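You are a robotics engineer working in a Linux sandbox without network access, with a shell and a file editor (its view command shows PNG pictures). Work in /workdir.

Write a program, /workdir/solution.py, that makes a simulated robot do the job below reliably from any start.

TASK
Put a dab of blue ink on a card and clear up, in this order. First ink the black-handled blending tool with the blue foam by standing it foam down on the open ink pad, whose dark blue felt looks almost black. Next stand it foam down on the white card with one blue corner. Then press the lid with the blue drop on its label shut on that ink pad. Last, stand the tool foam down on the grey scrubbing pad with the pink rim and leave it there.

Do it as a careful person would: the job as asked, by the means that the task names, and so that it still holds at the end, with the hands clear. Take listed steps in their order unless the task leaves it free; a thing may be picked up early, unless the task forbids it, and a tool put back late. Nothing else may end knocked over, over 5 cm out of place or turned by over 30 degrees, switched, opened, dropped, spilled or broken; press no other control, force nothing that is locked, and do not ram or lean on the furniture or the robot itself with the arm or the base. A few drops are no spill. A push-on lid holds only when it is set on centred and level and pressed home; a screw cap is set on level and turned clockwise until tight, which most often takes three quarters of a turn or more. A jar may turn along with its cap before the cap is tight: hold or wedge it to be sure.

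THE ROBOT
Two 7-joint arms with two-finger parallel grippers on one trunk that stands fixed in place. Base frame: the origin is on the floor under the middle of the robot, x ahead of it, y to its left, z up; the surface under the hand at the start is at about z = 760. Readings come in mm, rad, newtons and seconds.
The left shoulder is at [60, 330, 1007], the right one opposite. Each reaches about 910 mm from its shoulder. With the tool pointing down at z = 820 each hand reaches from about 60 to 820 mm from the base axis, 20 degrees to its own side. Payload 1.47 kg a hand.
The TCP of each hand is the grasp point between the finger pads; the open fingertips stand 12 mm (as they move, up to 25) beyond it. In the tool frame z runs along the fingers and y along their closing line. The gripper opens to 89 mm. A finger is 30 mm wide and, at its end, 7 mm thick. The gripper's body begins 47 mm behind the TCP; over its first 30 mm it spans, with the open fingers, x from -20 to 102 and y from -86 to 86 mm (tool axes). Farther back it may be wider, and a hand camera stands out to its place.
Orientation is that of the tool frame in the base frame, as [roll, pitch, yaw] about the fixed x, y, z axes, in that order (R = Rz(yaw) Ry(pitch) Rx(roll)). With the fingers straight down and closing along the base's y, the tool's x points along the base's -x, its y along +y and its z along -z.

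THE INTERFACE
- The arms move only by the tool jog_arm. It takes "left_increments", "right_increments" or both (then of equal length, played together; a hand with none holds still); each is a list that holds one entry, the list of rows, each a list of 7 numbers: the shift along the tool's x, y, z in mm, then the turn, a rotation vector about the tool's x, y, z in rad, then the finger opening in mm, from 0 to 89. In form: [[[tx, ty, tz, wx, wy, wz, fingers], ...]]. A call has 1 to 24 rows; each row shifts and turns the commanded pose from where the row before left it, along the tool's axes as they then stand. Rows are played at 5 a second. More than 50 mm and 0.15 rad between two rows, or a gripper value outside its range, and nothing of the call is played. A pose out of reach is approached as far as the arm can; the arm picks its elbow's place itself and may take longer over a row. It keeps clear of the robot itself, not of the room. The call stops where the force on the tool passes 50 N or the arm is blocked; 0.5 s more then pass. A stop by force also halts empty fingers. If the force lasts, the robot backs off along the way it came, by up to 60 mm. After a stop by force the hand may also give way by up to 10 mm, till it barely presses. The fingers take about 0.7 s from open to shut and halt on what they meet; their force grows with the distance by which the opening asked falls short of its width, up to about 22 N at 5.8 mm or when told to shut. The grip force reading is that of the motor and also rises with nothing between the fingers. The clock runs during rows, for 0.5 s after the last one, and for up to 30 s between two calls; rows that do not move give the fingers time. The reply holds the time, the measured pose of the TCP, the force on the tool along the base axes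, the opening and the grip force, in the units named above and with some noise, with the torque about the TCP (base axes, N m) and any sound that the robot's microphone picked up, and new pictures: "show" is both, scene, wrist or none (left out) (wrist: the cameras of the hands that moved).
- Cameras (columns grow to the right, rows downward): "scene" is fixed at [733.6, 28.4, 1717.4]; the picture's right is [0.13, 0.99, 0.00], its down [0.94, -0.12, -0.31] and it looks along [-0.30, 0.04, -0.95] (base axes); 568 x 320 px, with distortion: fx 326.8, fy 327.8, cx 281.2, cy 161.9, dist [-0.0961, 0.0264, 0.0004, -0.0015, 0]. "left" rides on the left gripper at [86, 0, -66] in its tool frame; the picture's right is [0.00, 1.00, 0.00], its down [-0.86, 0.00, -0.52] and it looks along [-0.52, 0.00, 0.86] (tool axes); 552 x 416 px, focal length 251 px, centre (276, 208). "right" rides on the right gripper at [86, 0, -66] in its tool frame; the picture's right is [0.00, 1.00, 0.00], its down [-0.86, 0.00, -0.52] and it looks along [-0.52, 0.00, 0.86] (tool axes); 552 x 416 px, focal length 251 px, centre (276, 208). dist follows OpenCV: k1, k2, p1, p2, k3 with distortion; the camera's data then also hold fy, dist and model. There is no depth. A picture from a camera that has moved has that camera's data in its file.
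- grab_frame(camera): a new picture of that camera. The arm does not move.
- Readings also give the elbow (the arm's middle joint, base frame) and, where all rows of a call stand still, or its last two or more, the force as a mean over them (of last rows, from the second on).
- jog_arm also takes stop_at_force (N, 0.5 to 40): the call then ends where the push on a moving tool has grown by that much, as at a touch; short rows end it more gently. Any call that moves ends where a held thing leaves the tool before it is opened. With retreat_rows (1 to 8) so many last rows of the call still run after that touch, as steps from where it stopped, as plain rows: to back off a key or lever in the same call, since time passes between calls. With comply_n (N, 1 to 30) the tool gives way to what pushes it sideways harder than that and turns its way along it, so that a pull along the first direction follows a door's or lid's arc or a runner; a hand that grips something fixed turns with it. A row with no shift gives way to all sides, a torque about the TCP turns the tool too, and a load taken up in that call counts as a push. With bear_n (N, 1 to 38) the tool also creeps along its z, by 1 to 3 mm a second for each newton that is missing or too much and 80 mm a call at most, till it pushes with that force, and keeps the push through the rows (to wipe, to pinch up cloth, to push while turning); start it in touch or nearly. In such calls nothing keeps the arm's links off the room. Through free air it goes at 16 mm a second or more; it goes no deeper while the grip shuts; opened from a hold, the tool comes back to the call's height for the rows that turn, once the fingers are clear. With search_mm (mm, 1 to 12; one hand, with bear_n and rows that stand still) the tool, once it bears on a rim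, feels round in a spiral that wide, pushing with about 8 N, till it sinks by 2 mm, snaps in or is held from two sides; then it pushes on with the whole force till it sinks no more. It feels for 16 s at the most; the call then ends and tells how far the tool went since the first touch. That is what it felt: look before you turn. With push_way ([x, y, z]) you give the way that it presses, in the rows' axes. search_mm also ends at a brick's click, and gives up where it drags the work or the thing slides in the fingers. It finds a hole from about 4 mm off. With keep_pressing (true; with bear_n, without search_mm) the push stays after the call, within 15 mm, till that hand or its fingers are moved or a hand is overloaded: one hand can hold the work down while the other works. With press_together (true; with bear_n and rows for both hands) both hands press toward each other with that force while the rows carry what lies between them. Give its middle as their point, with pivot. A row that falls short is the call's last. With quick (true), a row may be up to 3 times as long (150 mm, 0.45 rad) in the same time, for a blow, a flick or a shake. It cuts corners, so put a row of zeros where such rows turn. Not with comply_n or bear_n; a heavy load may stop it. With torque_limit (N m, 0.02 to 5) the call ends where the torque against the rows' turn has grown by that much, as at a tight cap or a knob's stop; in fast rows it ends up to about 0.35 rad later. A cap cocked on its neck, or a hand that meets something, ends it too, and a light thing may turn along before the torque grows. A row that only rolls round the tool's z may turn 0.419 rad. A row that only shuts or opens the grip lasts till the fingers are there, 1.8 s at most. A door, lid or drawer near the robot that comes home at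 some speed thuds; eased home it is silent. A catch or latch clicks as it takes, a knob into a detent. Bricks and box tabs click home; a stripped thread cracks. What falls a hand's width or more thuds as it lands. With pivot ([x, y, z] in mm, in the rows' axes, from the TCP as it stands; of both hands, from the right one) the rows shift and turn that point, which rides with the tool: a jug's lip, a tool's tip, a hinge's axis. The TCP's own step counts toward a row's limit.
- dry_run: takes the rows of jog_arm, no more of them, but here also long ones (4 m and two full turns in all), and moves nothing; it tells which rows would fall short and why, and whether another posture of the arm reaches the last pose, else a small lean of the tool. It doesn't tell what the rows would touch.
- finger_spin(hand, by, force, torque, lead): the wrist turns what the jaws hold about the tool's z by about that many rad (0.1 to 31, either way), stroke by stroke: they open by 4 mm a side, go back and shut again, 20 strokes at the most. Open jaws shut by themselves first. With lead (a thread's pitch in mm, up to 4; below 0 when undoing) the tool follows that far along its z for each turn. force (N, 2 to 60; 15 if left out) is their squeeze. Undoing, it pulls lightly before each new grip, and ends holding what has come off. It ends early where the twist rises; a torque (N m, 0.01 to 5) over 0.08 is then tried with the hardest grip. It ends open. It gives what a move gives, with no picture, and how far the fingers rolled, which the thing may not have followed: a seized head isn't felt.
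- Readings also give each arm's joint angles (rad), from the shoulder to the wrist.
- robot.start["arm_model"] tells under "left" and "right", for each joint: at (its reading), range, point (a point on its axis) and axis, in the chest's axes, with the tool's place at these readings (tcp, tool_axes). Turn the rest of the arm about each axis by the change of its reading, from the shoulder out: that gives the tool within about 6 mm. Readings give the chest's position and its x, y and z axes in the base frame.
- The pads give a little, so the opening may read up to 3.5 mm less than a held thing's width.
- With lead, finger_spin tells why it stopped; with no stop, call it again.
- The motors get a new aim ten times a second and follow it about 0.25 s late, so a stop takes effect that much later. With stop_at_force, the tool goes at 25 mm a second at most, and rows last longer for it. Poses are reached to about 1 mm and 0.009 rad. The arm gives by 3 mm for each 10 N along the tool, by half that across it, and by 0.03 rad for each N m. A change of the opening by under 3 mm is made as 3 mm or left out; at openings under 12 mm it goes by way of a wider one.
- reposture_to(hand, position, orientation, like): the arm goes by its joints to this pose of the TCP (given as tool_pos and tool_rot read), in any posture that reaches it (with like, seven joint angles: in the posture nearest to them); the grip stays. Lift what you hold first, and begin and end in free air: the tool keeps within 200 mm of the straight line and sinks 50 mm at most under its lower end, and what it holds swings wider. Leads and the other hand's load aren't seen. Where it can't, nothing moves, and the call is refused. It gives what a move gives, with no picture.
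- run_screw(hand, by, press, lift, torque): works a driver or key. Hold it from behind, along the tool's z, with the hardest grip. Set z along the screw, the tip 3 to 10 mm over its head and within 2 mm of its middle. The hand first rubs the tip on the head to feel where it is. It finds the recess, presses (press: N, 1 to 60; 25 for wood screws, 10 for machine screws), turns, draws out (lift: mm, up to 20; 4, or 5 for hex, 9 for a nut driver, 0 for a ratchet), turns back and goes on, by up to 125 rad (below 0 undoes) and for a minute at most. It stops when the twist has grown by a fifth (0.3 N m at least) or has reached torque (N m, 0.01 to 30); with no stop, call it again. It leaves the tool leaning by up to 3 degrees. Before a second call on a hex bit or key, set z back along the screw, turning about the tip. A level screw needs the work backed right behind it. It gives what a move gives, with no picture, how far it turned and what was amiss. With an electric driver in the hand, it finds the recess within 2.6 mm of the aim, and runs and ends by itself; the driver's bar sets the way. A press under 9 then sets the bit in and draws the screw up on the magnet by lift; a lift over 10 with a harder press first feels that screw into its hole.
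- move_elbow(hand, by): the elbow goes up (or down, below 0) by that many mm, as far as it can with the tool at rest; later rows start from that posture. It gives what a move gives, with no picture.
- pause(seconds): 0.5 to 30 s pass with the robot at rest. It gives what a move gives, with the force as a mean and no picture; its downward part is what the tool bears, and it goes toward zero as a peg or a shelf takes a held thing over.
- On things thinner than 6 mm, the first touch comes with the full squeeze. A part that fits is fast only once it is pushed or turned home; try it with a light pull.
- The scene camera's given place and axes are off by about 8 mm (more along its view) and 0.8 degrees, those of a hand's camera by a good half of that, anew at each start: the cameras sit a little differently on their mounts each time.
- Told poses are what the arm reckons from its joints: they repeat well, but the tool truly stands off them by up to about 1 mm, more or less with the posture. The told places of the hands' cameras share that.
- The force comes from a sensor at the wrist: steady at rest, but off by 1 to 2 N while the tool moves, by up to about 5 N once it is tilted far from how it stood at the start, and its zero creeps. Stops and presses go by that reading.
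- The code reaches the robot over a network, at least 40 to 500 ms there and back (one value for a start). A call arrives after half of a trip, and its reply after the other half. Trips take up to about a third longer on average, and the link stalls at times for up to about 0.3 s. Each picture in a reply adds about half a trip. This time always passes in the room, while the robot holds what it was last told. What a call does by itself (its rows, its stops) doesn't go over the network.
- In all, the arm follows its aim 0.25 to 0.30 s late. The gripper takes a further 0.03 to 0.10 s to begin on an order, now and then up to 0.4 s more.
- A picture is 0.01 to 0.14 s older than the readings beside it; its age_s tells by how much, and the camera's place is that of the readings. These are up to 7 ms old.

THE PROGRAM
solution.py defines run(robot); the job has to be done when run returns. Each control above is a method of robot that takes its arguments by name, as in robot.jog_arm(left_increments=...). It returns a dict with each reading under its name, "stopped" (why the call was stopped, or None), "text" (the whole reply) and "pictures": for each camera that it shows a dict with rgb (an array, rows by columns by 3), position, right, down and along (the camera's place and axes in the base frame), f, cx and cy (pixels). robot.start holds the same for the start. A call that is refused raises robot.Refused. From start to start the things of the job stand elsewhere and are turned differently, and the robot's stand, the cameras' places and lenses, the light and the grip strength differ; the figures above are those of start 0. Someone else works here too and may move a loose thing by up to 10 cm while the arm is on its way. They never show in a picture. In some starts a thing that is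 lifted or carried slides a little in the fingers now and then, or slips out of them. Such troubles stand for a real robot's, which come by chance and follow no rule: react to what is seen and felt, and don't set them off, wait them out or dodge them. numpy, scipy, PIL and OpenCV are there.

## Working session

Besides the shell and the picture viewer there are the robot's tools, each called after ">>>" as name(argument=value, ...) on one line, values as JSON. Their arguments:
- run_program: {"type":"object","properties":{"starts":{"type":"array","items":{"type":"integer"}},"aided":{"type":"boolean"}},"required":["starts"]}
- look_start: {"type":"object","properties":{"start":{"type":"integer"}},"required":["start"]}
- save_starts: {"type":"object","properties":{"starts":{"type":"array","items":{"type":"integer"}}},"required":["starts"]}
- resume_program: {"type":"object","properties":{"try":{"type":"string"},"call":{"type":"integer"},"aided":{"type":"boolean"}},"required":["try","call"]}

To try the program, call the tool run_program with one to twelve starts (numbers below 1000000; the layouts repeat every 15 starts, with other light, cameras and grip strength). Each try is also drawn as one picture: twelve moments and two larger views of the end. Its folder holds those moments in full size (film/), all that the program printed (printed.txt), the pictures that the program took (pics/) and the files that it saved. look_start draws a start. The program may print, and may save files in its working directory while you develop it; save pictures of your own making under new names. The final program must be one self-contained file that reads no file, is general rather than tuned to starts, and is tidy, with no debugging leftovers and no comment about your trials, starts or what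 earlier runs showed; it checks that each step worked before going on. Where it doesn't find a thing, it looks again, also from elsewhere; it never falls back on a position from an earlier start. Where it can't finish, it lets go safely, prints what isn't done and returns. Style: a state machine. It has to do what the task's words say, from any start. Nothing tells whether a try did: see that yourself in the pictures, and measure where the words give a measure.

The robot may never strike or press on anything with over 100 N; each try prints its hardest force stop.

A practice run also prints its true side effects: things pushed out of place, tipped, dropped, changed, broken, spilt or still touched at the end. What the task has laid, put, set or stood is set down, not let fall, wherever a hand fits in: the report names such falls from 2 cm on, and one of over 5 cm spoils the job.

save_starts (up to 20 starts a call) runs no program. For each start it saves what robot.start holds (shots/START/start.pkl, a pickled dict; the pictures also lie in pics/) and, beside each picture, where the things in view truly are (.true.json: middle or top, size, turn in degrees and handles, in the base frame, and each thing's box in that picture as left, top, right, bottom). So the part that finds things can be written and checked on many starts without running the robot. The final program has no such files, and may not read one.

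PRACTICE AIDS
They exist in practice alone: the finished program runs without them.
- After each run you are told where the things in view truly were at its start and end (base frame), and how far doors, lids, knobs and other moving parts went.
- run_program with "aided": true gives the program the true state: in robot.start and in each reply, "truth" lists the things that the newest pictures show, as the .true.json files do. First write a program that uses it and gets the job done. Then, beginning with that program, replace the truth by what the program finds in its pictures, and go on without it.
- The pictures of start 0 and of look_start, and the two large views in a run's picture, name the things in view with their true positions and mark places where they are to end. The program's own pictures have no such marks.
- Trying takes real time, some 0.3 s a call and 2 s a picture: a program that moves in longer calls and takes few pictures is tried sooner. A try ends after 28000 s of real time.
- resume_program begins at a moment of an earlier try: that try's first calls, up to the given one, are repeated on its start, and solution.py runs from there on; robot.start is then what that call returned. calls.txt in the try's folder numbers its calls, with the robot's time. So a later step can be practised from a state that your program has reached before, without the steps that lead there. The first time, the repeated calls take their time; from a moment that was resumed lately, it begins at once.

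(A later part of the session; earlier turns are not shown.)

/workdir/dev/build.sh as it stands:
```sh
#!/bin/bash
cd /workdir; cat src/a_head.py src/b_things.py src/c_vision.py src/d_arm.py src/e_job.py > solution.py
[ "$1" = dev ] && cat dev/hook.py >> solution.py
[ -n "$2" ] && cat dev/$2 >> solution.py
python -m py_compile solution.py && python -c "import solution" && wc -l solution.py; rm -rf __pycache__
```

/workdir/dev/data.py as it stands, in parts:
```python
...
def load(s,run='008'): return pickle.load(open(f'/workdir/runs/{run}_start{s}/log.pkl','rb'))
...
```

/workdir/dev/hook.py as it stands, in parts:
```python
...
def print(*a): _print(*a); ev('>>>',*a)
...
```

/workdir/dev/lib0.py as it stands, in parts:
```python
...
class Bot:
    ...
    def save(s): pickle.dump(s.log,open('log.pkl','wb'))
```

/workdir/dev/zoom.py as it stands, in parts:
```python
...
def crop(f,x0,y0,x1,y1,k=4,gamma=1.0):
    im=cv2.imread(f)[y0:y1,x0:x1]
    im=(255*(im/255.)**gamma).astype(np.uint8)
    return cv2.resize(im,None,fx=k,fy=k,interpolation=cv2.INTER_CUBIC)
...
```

View /workdir/dev/a.png

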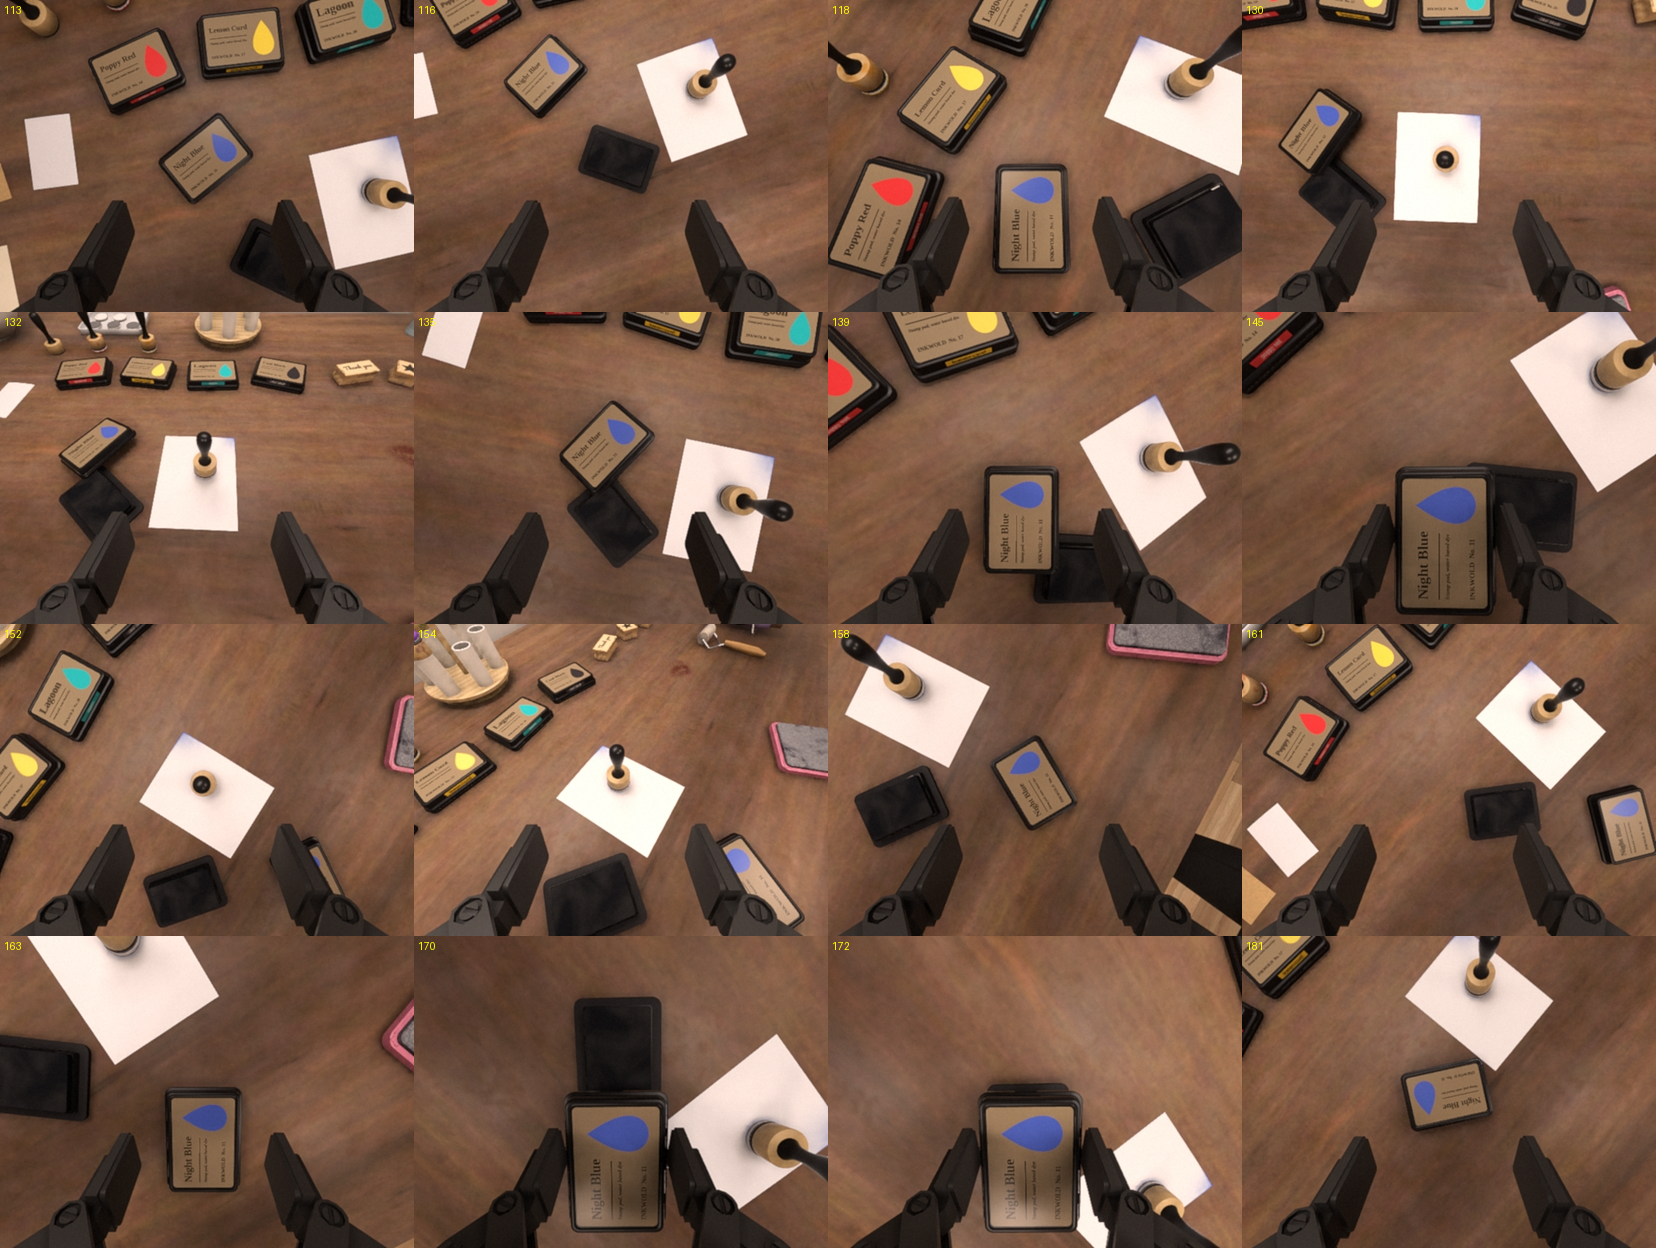

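```bash
cd /workdir && python - <<'E'
from PIL import Image,ImageDraw
import glob,os
fs=sorted(f for f in glob.glob('runs/034_start150004/pics/*.png'))[15:]
print([os.path.basename(f) for f in fs])
fs=fs[:20]
W,H=331,250
s=Image.new('RGB',(W*5,H*4))
for i,f in enumerate(fs):
    im=Image.open(f).convert('RGB').resize((W,H),Image.LANCZOS)
    ImageDraw.Draw(im).text((4,4),os.path.basename(f),fill='yellow')
    s.paste(im,(i%5*W,i//5*H))
s.save('dev/a.png')
E
```

```text
['052_right.png', '054_right.png', '058_right.png', '061_right.png', '071_right.png', '082_right.png', '085_right.png', '088_right.png', '091_right.png', '098_right.png', '106_right.png', '108_right.png', '112_right.png', '115_right.png', '121_left.png', '128_left.png', '130_left.png', '139_left.png', '142_left.png', '156_left.png', '162_right.png', '164_right.png', '167_right.png', '170_right.png', '176_right.png', '183_right.png', '185_right.png']
```

View /workdir/dev/a.png

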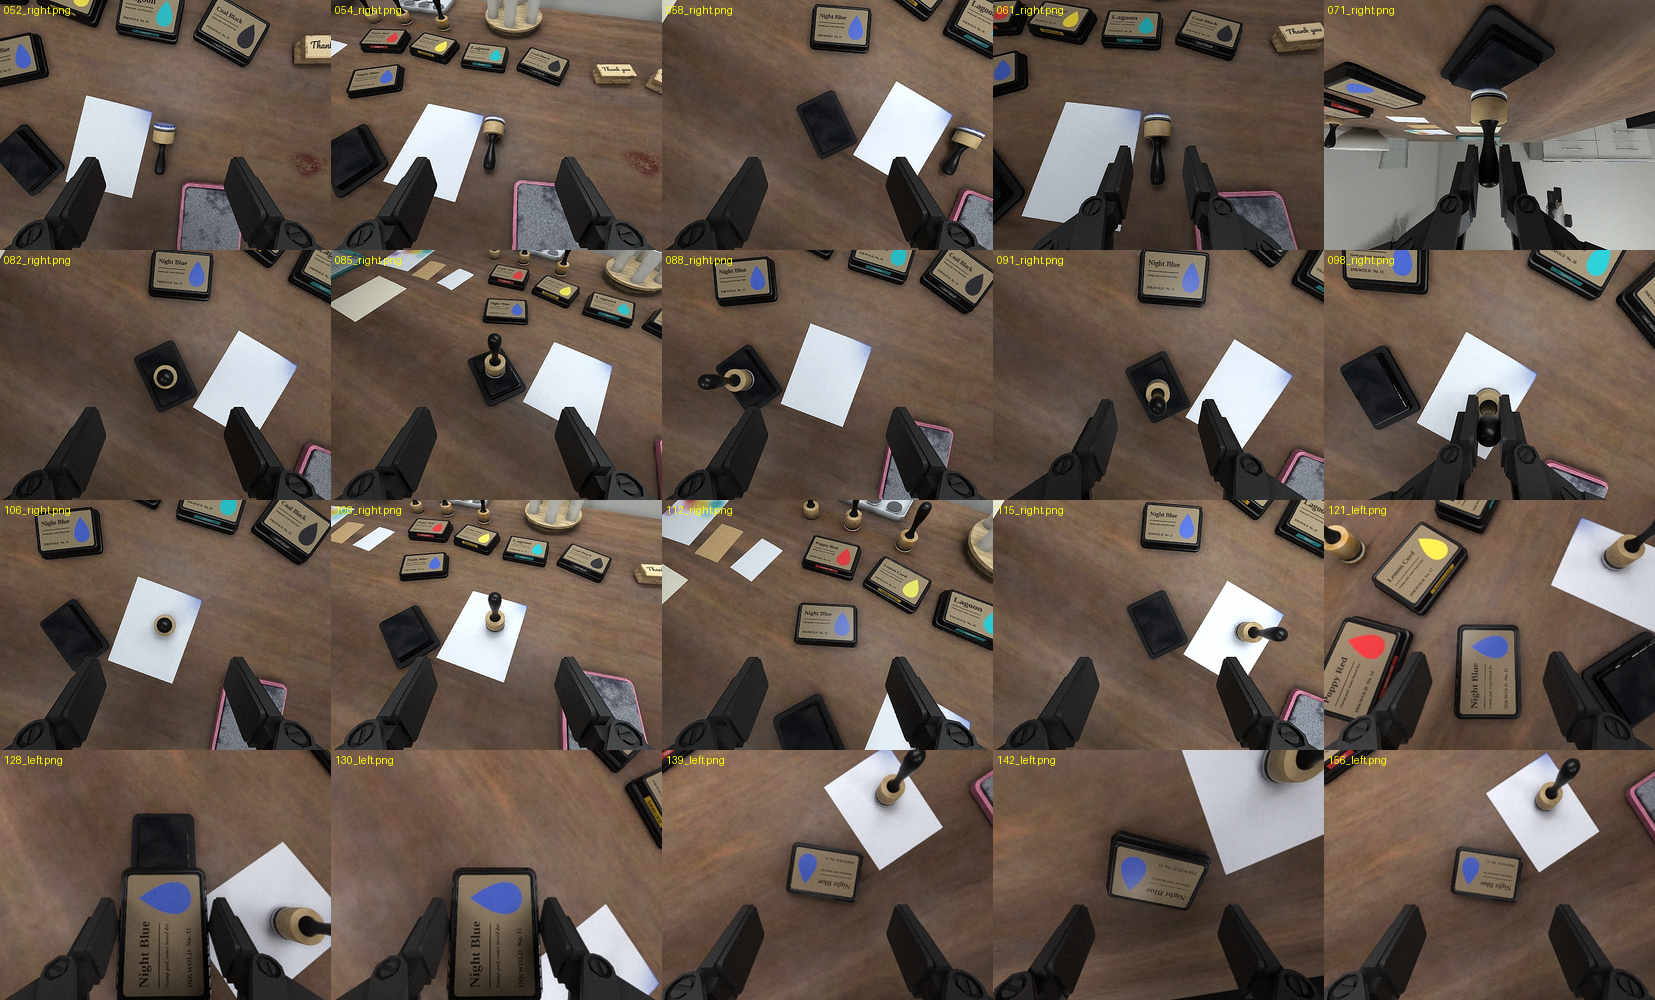

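```bash
cd /workdir && cat dev/allsee.py; cat runs/034_start150004/pics/128_left.json; sed -n 95,118p runs/034_start150004/calls.txt
```

```text
import sys,glob
sys.path.insert(0,'/workdir/dev')
from card import *
PADS={0:(615,142),1:(645,158),2:(587,107),3:(645,119),4:(690,43),5:(588,119),6:(609,91),7:(665,48),8:(698,98),9:(578,59),10:(745,58),11:(634,89),12:(614,126),13:(647,176),14:(662,122)}
SCR={0:(413,-134),1:(630,-244),2:(447,-162),3:(570,-329),4:(655,-255),5:(477,-239),6:(486,-268),7:(577,-208),8:(517,-241),9:(424,-340),10:(596,-200),11:(532,-141),12:(570,-350),13:(612,-139),14:(525,-260)}
def one(d):
    st=int(d.split('start')[-1]); L=st%15; c=np.array(LAY[L],float)
    true={S.TOOL:c+[55.5,-77],S.PAD:PADS[L],S.CARD:c,S.LID:c+[95,175],S.SCRUBBER:SCR[L]}
    V=list(views(d)); s=f'{st}: '
    for t,p in true.items():
        found=[(n,S.search(v,t,760.)) for n,v in V]; found=[(n,q) for n,q in found if q]
        bad=[(n,q.p[:2].round().tolist()) for n,q in found if np.linalg.norm(q.p[:2]-p)>25]
        s+=f'{t.name.split()[-1][:4]} {len(found)-len(bad)}'+(f' BAD{bad}' if bad else '')+'  '
    return s
if __name__=='__main__':
    print('\n'.join(Pool(4).map(one,[d for p in sys.argv[1:] for d in sorted(glob.glob(f'/workdir/runs/{p}_*'))])))
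{"position": [662.3, -2.3, 925.4], "right": [0.8286, -0.5598, -0.0055], "down": [-0.5509, -0.8136, -0.186], "along": [0.0996, 0.1571, -0.9826], "f": 250.7, "cx": 276.0, "cy": 208.0, "age_s": 0.092}95 225.5 s jog_arm
96 229.0 s jog_arm
97 231.2 s jog_arm
98 232.8 s jog_arm
99 238.0 s jog_arm
100 238.4 s grab_frame
101 240.4 s jog_arm
102 240.8 s grab_frame
103 242.7 s jog_arm
104 245.5 s jog_arm
105 248.4 s jog_arm
106 249.9 s jog_arm
107 251.9 s jog_arm
108 256.2 s jog_arm
109 256.8 s grab_frame
110 258.6 s jog_arm
111 261.4 s jog_arm
112 261.8 s grab_frame
113 263.5 s jog_arm
114 265.0 s jog_arm
115 266.6 s jog_arm
116 268.1 s jog_arm
117 269.6 s jog_arm
118 271.1 s jog_arm
```

```bash
cd /workdir && cat dev/card.py | head -40; python - <<'E'
import json,glob,os,numpy as np,cv2
from PIL import Image
# plan views of card region for the pictures around the seating
names=['106_right','115_right','121_left','128_left','130_left','139_left','142_left','156_left']
out=[]
for n in names:
    j=json.load(open(f'runs/034_start150004/pics/{n}.json')); im=cv2.imread(f'runs/034_start150004/pics/{n}.png')
    X,Y=np.meshgrid(np.arange(850,590,-0.7),np.arange(120,-160,-0.7),indexing='ij')
    P=np.dstack([X,Y,0*X+761])-j['position']
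    u=P@j['right']/(P@j['along'])*j['f']+j['cx']; v=P@j['down']/(P@j['along'])*j['f']+j['cy']
    o=cv2.remap(im,u.astype('f4'),v.astype('f4'),cv2.INTER_LINEAR)
    for C,col in (([[670,-19],[669,-127],[809,-128],[809,-20]],(0,255,0)),([[662,-37],[678,-143],[816,-122],[800,-15]],(0,0,255))):
        C=np.array(C,float); pts=np.c_[(120-C[:,1])/0.7,(850-C[:,0])/0.7].astype(np.int32); cv2.polylines(o,[pts],True,col,1)
    cv2.putText(o,n,(4,16),0,0.5,(0,255,255),1); out.append(o)
cv2.imwrite('dev/a.png',np.vstack([np.hstack(out[:4]),np.hstack(out[4:])]))
E
```

```text
import sys,glob,json,os,re,pickle
sys.path.insert(0,'/workdir')
import numpy as np, cv2
from PIL import Image
from multiprocessing import Pool
import solution as S
al=np.array([-0.517,0,0.856]); al/=np.linalg.norm(al)
LENS=S.Pose([86,0,-66],np.array([[0,1,0],np.cross(al,[0,1,0]),al]).T)
LAY={0:(689,26),1:(639,26),2:(689,-24),3:(689,-24),4:(739,-74),5:(689,-24),6:(689,-24),7:(739,-74),8:(739,-24),9:(639,-74),10:(739,-74),11:(689,-24),12:(639,-24),13:(739,26),14:(689,-24)}
def views(d,n=12):
    hue={}
    for f in sorted(glob.glob(d+'/pics/*.png'))[3:3+n]:
        j=json.load(open(f[:-4]+'.json')); j['rgb']=np.array(Image.open(f).convert('RGB')); h=f[-6:]
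        v=S.View(j,LENS,89,np.zeros(6),hue.get(h)); hue[h]=v.hue
        yield os.path.basename(f),v
def one(d):
    st=int(d.split('start')[-1]); c=np.array([*LAY[st%15],760.]); out=[]
    for name,v in views(d,45 if st==8003 else 12):
        for kind,p in (('white',S.level(c,-0.008)),('cream',S.level(c+[-19,489,0],-0.035))):
            m=S.Matcher(S.CARD,[v],p.p)
            px=v.project(p.p)
            if not (0<px[0]<552 and 0<px[1]<416): continue
            q=m.refine(p,S.SLIDE)
            if not m.accepts(q,0.9): continue
            g=np.dstack(np.meshgrid(np.arange(-74,74.),np.arange(-58,58.),1.))
            out.append(dict(start=st,name=name,kind=kind,dist=np.linalg.norm(q.p-v.eye.p),ok=S.is_right_one(v,S.CARD,q,False),plan=S.sample(v.rgb,v.project(q(g))),blu=S.sample(v.bluish,v.project(q(g))),hue=v.hue))
    return out
if __name__=='__main__':
    ds={}
    for p in ('016','017','021','027','029','032','033'):
        for d in glob.glob(f'/workdir/runs/{p}_*'): ds[d.split('start')[-1]]=d
    R=sum(Pool(4).map(one,list(ds.values())),[]); pickle.dump(R,open('/workdir/dev/card.pkl','wb'))
    for st in sorted({r['start'] for r in R}):
        w=[r for r in R if r['start']==st and r['kind']=='white']; c=[r for r in R if r['start']==st and r['kind']=='cream']
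        print(st,'white ok',sum(r['ok'] for r in w),'/',len(w),'cream ok',sum(r['ok'] for r in c),'/',len(c),end=' | ')
```

View /workdir/dev/a.png

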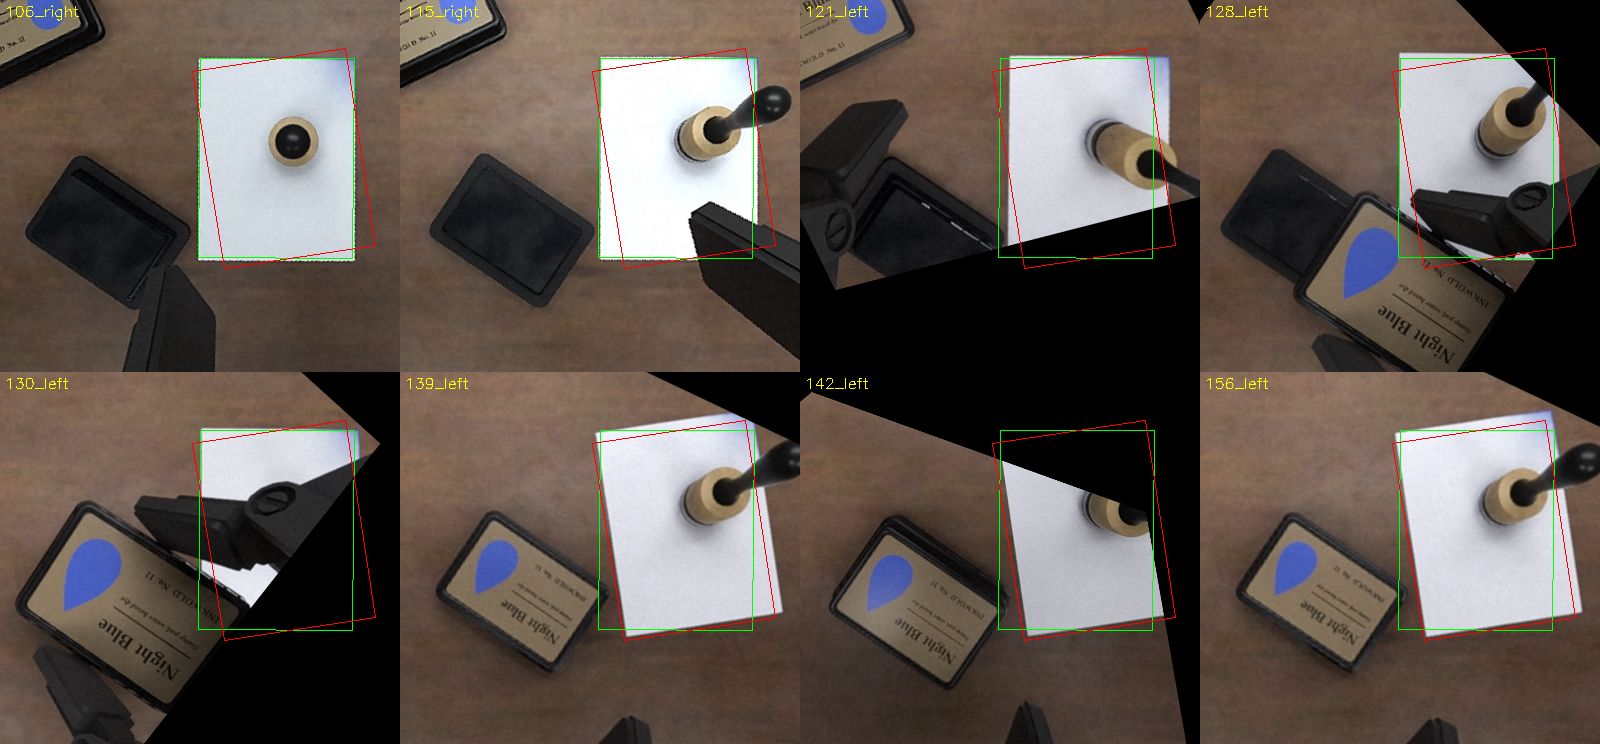

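```bash
cd /workdir && python - <<'E'
import glob,sys,numpy as np,cv2
from PIL import Image,ImageDraw
ds=sorted(glob.glob('runs/034_*'))
s=Image.new('RGB',(4*330,3*330))
for i,d in enumerate(ds):
    im=Image.open(sorted(glob.glob(d+'/film/*'))[-1]).convert('RGB'); e=np.array(im)
    m=(e.min(2)>185).astype(np.uint8); m[:, :200]=0; m[:,450:]=0; m[:120]=0;m[340:]=0
    n,l,st,ce=cv2.connectedComponentsWithStats(m); k=1+st[1:,4].argmax(); x,y=ce[k].astype(int)
    c=im.crop((x-70,y-70,x+70,y+70)).resize((330,330),Image.LANCZOS); ImageDraw.Draw(c).text((3,3),d[5:],fill='yellow')
    s.paste(c,(i%4*330,i//4*330))
s.save('dev/a.png')
E
```

```text
(no output)
```

View /workdir/dev/a.png

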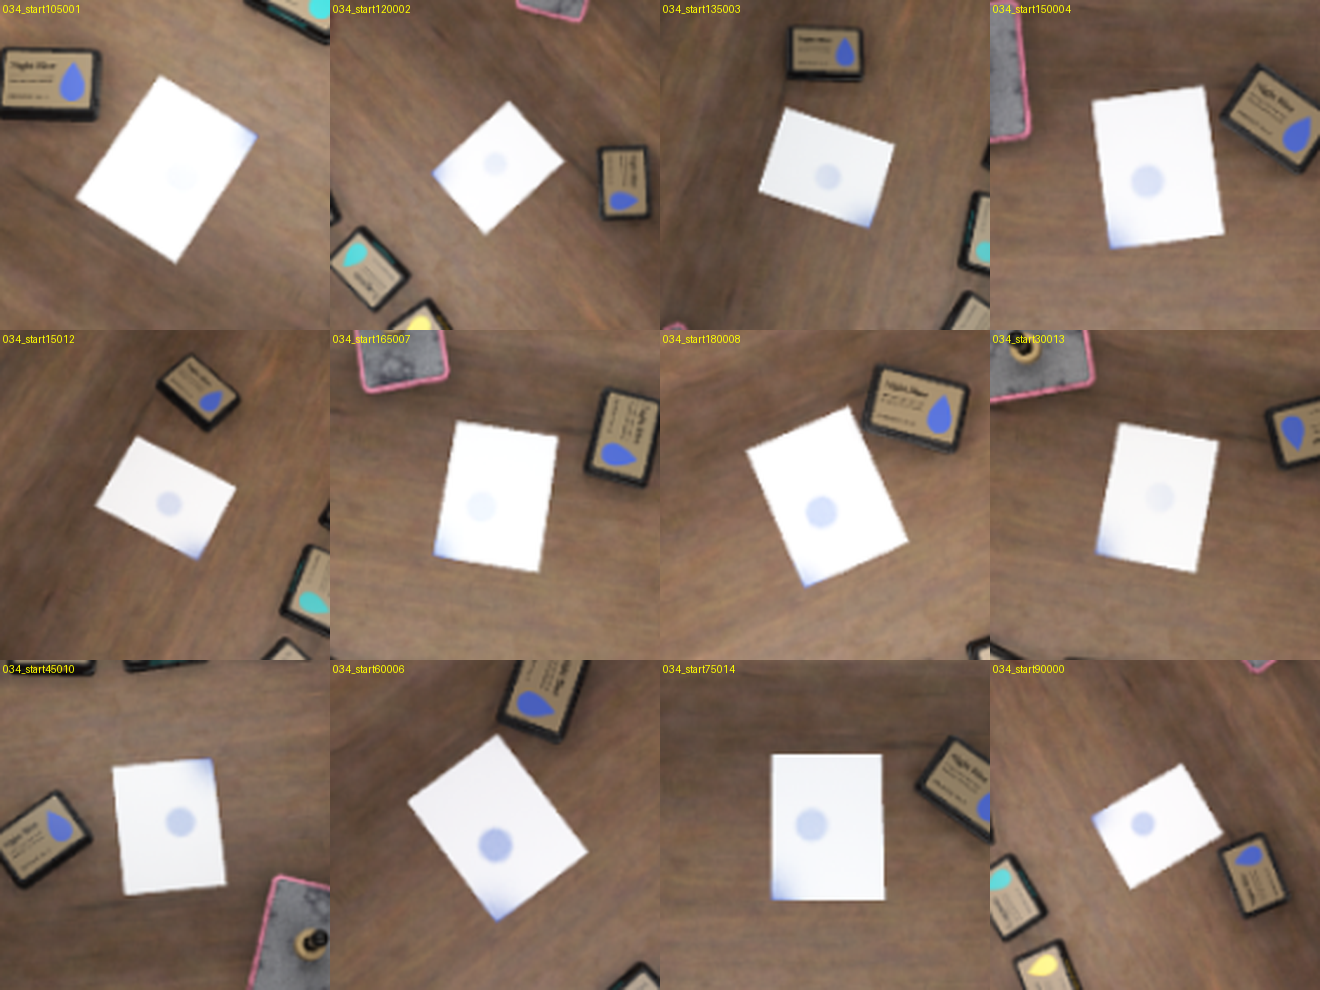

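```bash
cd /workdir && cp solution.py dev/solution_v2_12of12.py && cp -r src dev/src_v2 && cat dev/hook.py && cat dev/ev.sh && dev/build.sh dev
```

```text
# ==== development hook ====
import pickle, time, os, traceback
NAMES={PAD:'blue ink pad',LID:'blue ink pad lid',CARD:'white card with a blue corner',SCRUBBER:'stamp scrubbing pad',TOOL:'blending tool for blue ink'}
LOG=[]; TRUTH={}; EV=[]
def ev(*a):
    EV.append(' '.join(str(np.round(x,1).tolist()) if isinstance(x,(np.ndarray,float,np.floating,list,tuple)) else str(x) for x in a))
def true_pose(th):
    T=TRUTH
    if NAMES[th] not in T or (th is TOOL and 'blue foam pad' not in T): return None
    t=T[NAMES[th]]
    if th is CARD:
        c=np.array(t['own_corners']); return level([*c.mean(0)[:2],760],bearing(c[3]-c[0]+c[2]-c[1]))
    if th is TOOL:
        f=np.array(T['blue foam pad']['centre']); a=np.array(t['centre'])-f; a/=norm(a)
        return Pose(f-3*a,turn(swing_to(a)))
    return level([*t['centre'][:2],t['centre'][2]-th.height/2],rad(t['yaw']))
def cmp(tag,th,pose):
    tp=true_pose(th)
    if pose is None: return ev('  ',tag,th.name,'NONE')
    if tp is None: return ev('  ',tag,th.name,pose.p,'tilt',np.degrees(pose.tilt))
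    a=np.degrees(np.arccos(min(1,pose.R[:,2]@tp.R[:,2])) if th is TOOL else wrap(2*(pose.yaw-tp.yaw))/2)
    ev('  ',tag,th.name,pose.p,'tilt',np.degrees(pose.tilt),'err',pose.p-tp.p,a,'truetilt',TRUTH[NAMES[th]].get('tilt'))
class Spy:
    def __init__(s,r): s.r=r; s.start=r.start; s.Refused=r.Refused; s.n=0; s.t=0
    def __getattr__(s,k):
        def f(**kw):
            try: r=getattr(s.r,k)(**kw)
            except s.Refused as e: ev('   REFUSED',k,str(e)[:200]); raise
            s.n+=1; s.t=r.get('time',s.t)
            for t in r.get('truth',[]): TRUTH[t['name']]=t
            if s.n>520: raise KeyboardInterrupt
            if k=='jog_arm':
                h='left' if 'left_increments' in kw else 'right'; rows=kw[h+'_increments'][0]
                CALLS.append(f"{s.n} {STATE[0]} {h[0]} rows {len(rows)} {kw.get('stop_at_force','')} grip {rows[-1][6]} goal {GOAL[0].p.round(1).tolist()} off {(r[h+'_tool_pos']-GOAL[0].p).round(1).tolist()} F {r[h+'_force']} T {r[h+'_wrist_torque']} open {r[h+'_opening']} gf {r[h+'_grasp_force']} q {r[h+'_joint angles']} t {s.t} {str(r['stopped'])[:60]}")
            if k=='reposture_to': CALLS.append(f"{s.n} {STATE[0]} {kw['hand'][0]} REPOSTURE q {r[kw['hand']+'_joint angles']} t {s.t} {r['stopped']}")
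            heard=[l for l in r['text'].split('\n') if 'heard' in l]
            if r.get('stopped') or heard:
                h='left' if 'left_increments' in kw else 'right'
                ev('   call',s.n,k,'STOP',str(r.get('stopped'))[:150],heard and heard[0][:80],np.array(r.get(h+'_tool_pos',0)),'F',np.array(r.get(h+'_force',0)),'T',np.array(r.get(h+'_wrist_torque',0))*1000,'open',r.get(h+'_opening'))
            if k=='grab_frame':
                a=[a for a in JOB.arms if a.name==kw['camera']][0]; pic=dict(r['pictures'][a.name]); pic['rgb']=cv2.imencode('.png',np.asarray(pic['rgb']))[1]
                LOG.append(dict(pic=pic,hand=a.name,lens=(a.lens.p,a.lens.R),opening=a.reading('opening'),truth=dict(TRUTH),state=STATE[0],call=s.n,load=a.load and a.load.name,held=a.load and (a.held.p,a.held.R),poses={t.name:(p.p,p.R) for t,p in JOB.poses.items()}))
            return r
        return f
STATE=['']; CALLS=[]; GOAL=[None]
def wrapm(cls,name,after=None,before=None):
    f=getattr(cls,name)
    @functools.wraps(f)
    def g(self,*a,**k):
        if before: before(self,*a,**k)
        r=f(self,*a,**k)
        if after: after(self,r,*a,**k)
        return r
    setattr(cls,name,g)
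for n in 'survey inspect_tool take_tool place_tool inspect_lid take_lid make_room seat_lid press_lid recover finish'.split():
    def b(self,n=n): STATE[0]=n; ev(n,self.arm.name[0],'call',self.robot.n,'t',float(self.robot.t),'pic',len(LOG))
    wrapm(Job,n,before=b)
wrapm(Arm,'play',None,lambda s,poses,*a,**k:GOAL.__setitem__(0,poses[-1]))
def deg(R): s,t=swing_and_twist(R); return np.degrees([t,norm(s)])
wrapm(Job,'survey',lambda s,r:[ev('   mount',s.arm.mount[:3],np.degrees(s.arm.mount[3:]).round(2).tolist().__str__(),s.desk)]+[cmp('survey',t,p) for t,p in s.poses.items()])
wrapm(Job,'find_tool',lambda s,r:cmp('two views',TOOL,s.poses[TOOL]))
wrapm(Job,'find_lid',lambda s,r:cmp('traced',LID,r))
wrapm(Job,'measure_pad',lambda s,r:cmp('traced',PAD,r))
wrapm(Arm,'press',lambda s,r,*a:ev('   pressed',r,'snap',s.heard_snap))
wrapm(Job,'follow',lambda s,r,v,t:cmp('follow',t,s.poses[t] if r else None))
wrapm(Job,'grasp',lambda s,r,t,g,*a:ev('   gripped',s.arm.name,s.arm.reading('opening'),'yaw,lean',deg(g.R),'off',s.arm.pose.p-g.p),lambda s,t,*a:cmp('before grasp',t,s.poses[t]))
wrapm(Job,'release',None,lambda s:s.arm.load and ev('   release at',(s.arm.pose*s.arm.held).p,'tilt',np.degrees((s.arm.pose*s.arm.held).tilt),'yaw,lean',deg(s.arm.pose.R),'F',np.array(s.arm.reading('force')),'rel pad',s.poses[PAD].inverse()((s.arm.pose*s.arm.held).p).round(2).tolist().__str__() if s.arm.load is LID else ''))
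_fih=find_in_hand
def find_in_hand(view,thing,expected):
    r=_fih(view,thing,expected); cmp('in hand',thing,r)
    if r: ev('      slid',view.hand.R.T@(r.p-expected.p),np.degrees(Rotation.from_matrix(view.hand.R.T@r.R@expected.R.T@view.hand.R).as_rotvec()))
    return r
_print=print
def print(*a): _print(*a); ev('>>>',*a)
def run(robot):
    global JOB
    for t in robot.start.get('truth',[]): TRUTH[t['name']]=t
    JOB=Job(Spy(robot)); t=time.process_time()
    try: JOB.run()
    except BaseException: print(traceback.format_exc())
    _print('calls',JOB.robot.n,'pics',len(LOG),'time',JOB.robot.t,'cpu',round(time.process_time()-t))
    open('moves.txt','w').write('\n'.join(CALLS)+'\n')
    open('events.txt','w').write('\n'.join(EV)+'\n')
    pickle.dump(dict(log=LOG,desk=JOB.desk,mount={a.name:a.mount for a in JOB.arms},hue={a.name:a.hue for a in JOB.arms}),open('log.pkl','wb'))
#!/bin/bash
# ev.sh RUN FROMPATTERN N
sed -n "/$2/,\$p" /workdir/runs/$1/events.txt | sed 's/jog_arm STOP stopped in row [0-9]* ([a-z ]*): the force on the tool changed.*along as t*h*/touch/; s/blending tool/tool/; s/open ink pad/pad/; s/ \[\] / /' | cut -c1-${W:-170} | head -${3:-60}
1458 solution.py
```

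>>> run_program(starts=[105001,30013,60006])

```text
start 105001: the program ran to its end; ended at 361 s after 174 calls; force stops 0; side effects: none; picture: runs/035_start105001/film.png
truly, at the start (base frame, mm): blending tool for blue ink middle [653.0, -56.0, 773.0], turned -84.0 degrees; blue ink pad middle [645.0, 158.0, 768.0], turned -59.0 degrees; white card with a blue corner middle [639.0, 26.0, 761.0], its own corners [[570.0, 81.0, 760.0], [569.0, -27.0, 760.0], [709.0, -28.0, 760.0], [709.0, 80.0, 760.0]], 100% lying open; stamp scrubbing pad middle [630.0, -244.0, 767.0], turned 73.0 degrees; blue ink pad lid middle [734.0, 201.0, 767.0], turned -64.0 degrees; white gift tag blank middle [785.0, 380.0, 761.0], its own corners [[746.0, 411.0, 760.0], [740.0, 357.0, 760.0], [825.0, 349.0, 760.0], [830.0, 402.0, 760.0]], 100% lying open; red ink pad lid middle [850.0, 255.0, 772.0], turned -79.0 degrees; blue foam pad middle [692.0, -51.0, 779.0], turned -84.0 degrees; red ink pad middle [850.0, 255.0, 768.0], turned -79.0 degrees; yellow ink pad lid middle [854.0, 132.0, 772.0], turned -97.0 degrees; yellow ink pad middle [854.0, 132.0, 768.0], turned -97.0 degrees; cream card middle [620.0, 515.0, 761.0], its own corners [[552.0, 571.0, 760.0], [548.0, 463.0, 760.0], [688.0, 458.0, 760.0], [692.0, 566.0, 760.0]], 100% lying open; kraft gift tag blank middle [782.0, 470.0, 761.0], its own corners [[737.0, 493.0, 760.0], [742.0, 439.0, 760.0], [827.0, 447.0, 760.0], [822.0, 500.0, 760.0]], 100% lying open; ink roller middle [617.0, -420.0, 767.0], turned -90.0 degrees; teal ink pad lid middle [850.0, 10.0, 772.0], turned -87.0 degrees; teal ink pad middle [850.0, 10.0, 768.0], turned -87.0 degrees
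truly, at the end (base frame, mm): blending tool for blue ink middle [631.0, -245.0, 816.0], turned -168.0 degrees; white card with a blue corner middle [639.0, 27.0, 761.0], its own corners [[569.0, 81.0, 760.0], [569.0, -27.0, 760.0], [709.0, -28.0, 760.0], [709.0, 80.0, 760.0]], 100% lying open; stamp scrubbing pad middle [630.0, -244.0, 767.0], turned 73.0 degrees; cream card middle [620.0, 515.0, 761.0], its own corners [[552.0, 571.0, 760.0], [548.0, 463.0, 760.0], [688.0, 458.0, 760.0], [692.0, 566.0, 760.0]], 100% lying open; craft heat tool middle [646.0, -535.0, 785.0], turned -90.0 degrees; stamping platform lid middle [628.0, 730.0, 773.0], turned to -0.5 degrees (shut 0.0, open 171.0); stamping platform middle [631.0, 730.0, 769.0], turned -90.0 degrees; ink roller middle [617.0, -420.0, 767.0], turned -90.0 degrees; heat tool switch middle [705.0, -536.0, 815.0], turned to -12.0 degrees (shut -12.0, open 12.0); seal embosser middle [637.0, -740.0, 803.0], turned -90.0 degrees; rubber roller middle [684.0, -420.0, 776.0], turned to 1.8 degrees (shut 0.0, open 360.0)
truly, parts that move: heat tool switch turns from -12 (shut) to 12 (open) degrees: -12 at the start, -12 to -12 on the way, -12 at the end; rubber roller turns from 0 (shut) to 360 (open) degrees: 1.8 at the start, 1.8 to 1.8 on the way, 1.8 at the end; stamping platform lid turns from 0 (shut) to 171 (open) degrees: -0.5 at the start, -0.5 to -0.5 on the way, -0.5 at the end
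Done: stand the tool on the ink pad
Done: stand the tool on the card
seat_lid: the lid slipped out of the fingers
The lid snapped home.
Done: press the lid shut on the ink pad
Done: leave the tool on the scrubbing pad
All done.
calls 174 pics 43 time 360.4 cpu 20

start 30013: the program ran to its end; ended at 282 s after 151 calls; force stops 0; side effects: none; picture: runs/035_start30013/film.png
truly, at the start (base frame, mm): blending tool for blue ink middle [753.0, -56.0, 773.0], turned -84.0 degrees; blue ink pad middle [647.0, 176.0, 768.0], turned 114.0 degrees; white card with a blue corner middle [739.0, 26.0, 761.0], its own corners [[670.0, 81.0, 760.0], [669.0, -27.0, 760.0], [809.0, -28.0, 760.0], [809.0, 80.0, 760.0]], 100% lying open; stamp scrubbing pad middle [612.0, -139.0, 767.0], turned 110.0 degrees; blue foam pad middle [792.0, -51.0, 779.0], turned -84.0 degrees
truly, at the end (base frame, mm): blending tool for blue ink middle [610.0, -138.0, 816.0], turned -167.0 degrees; white card with a blue corner middle [739.0, 26.0, 761.0], its own corners [[669.0, 81.0, 760.0], [669.0, -27.0, 760.0], [809.0, -28.0, 760.0], [809.0, 80.0, 760.0]], 100% lying open; stamp scrubbing pad middle [612.0, -139.0, 767.0], turned 110.0 degrees; embosser lever middle [717.0, -740.0, 875.0], turned to -0.0 degrees (shut 0.0, open 33.0); cream card middle [720.0, 515.0, 761.0], its own corners [[652.0, 571.0, 760.0], [648.0, 463.0, 760.0], [788.0, 458.0, 760.0], [792.0, 566.0, 760.0]], 100% lying open; stamping platform lid middle [728.0, 730.0, 773.0], turned to -0.5 degrees (shut 0.0, open 171.0); ink roller middle [717.0, -420.0, 767.0], turned -90.0 degrees; craft heat tool middle [746.0, -535.0, 785.0], turned -90.0 degrees; stamping platform middle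 [731.0, 730.0, 769.0], turned -90.0 degrees; seal embosser middle [737.0, -740.0, 803.0], turned -90.0 degrees; embosser die middle [760.0, -740.0, 783.0], slid to -0.0 (shut 0.0, open 8.0); heat tool switch middle [805.0, -536.0, 815.0], turned to -12.0 degrees (shut -12.0, open 12.0)
truly, parts that move: embosser lever turns from 0 (shut) to 33 (open) degrees: -0 at the start, -0 to -0 on the way, -0 at the end; embosser die slides from 0 (shut) to 8 (open) mm: -0 at the start, -0 to -0 on the way, -0 at the end; heat tool switch turns from -12 (shut) to 12 (open) degrees: -12 at the start, -12 to -12 on the way, -12 at the end; stamping platform lid turns from 0 (shut) to 171 (open) degrees: -0.5 at the start, -0.5 to -0.5 on the way, -0.5 at the end; rubber roller turns from 0 (shut) to 360 (open) degrees: 1.8 at the start, 1.8 to 1.8 on the way, 1.8 at the end; tool stand turntable turns from 0 (shut) to 360 (open) degrees: -0 at the start, -0 to -0 on the way, -0 at the end
Done: stand the tool on the ink pad
Done: stand the tool on the card
The lid snapped home.
Done: press the lid shut on the ink pad
Done: leave the tool on the scrubbing pad
All done.
calls 151 pics 39 time 282.3 cpu 18

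start 60006: the program ran to its end; ended at 315 s after 177 calls; force stops 0; side effects: none; picture: runs/035_start60006/film.png
truly, at the start (base frame, mm): blending tool for blue ink middle [703.0, -106.0, 773.0], turned -84.0 degrees; blue ink pad middle [609.0, 91.0, 768.0], turned 123.0 degrees; white card with a blue corner middle [689.0, -24.0, 761.0], its own corners [[620.0, 31.0, 760.0], [619.0, -77.0, 760.0], [759.0, -78.0, 760.0], [759.0, 30.0, 760.0]], 100% lying open; stamp scrubbing pad middle [486.0, -268.0, 767.0], turned -133.0 degrees; blue foam pad middle [742.0, -101.0, 779.0], turned -84.0 degrees
truly, at the end (base frame, mm): blending tool for blue ink middle [490.0, -264.0, 816.0], turned -160.0 degrees; white card with a blue corner middle [689.0, -24.0, 761.0], its own corners [[619.0, 31.0, 760.0], [618.0, -77.0, 760.0], [758.0, -79.0, 760.0], [759.0, 29.0, 760.0]], 100% lying open; stamp scrubbing pad middle [486.0, -268.0, 767.0], turned -133.0 degrees; ink roller middle [667.0, -470.0, 767.0], turned -90.0 degrees; stamping platform lid middle [678.0, 680.0, 773.0], turned to -0.5 degrees (shut 0.0, open 171.0); stamping platform middle [681.0, 680.0, 769.0], turned -90.0 degrees; cream card middle [670.0, 465.0, 761.0], its own corners [[602.0, 521.0, 760.0], [598.0, 413.0, 760.0], [738.0, 408.0, 760.0], [742.0, 516.0, 760.0]], 100% lying open; blue foam pad middle [490.0, -264.0, 777.0], turned -160.0 degrees
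truly, parts that move: heat tool switch turns from -12 (shut) to 12 (open) degrees: -12 at the start, -12 to -12 on the way, -12 at the end; rubber roller turns from 0 (shut) to 360 (open) degrees: 1.8 at the start, 1.8 to 1.8 on the way, 1.8 at the end; stamping platform lid turns from 0 (shut) to 171 (open) degrees: -0.5 at the start, -0.5 to -0.5 on the way, -0.5 at the end
Done: stand the tool on the ink pad
Done: stand the tool on the card
seat_lid: the lid slipped out of the fingers
The lid snapped home.
Done: press the lid shut on the ink pad
Done: leave the tool on the scrubbing pad
All done.
calls 177 pics 44 time 314.8 cpu 19
```

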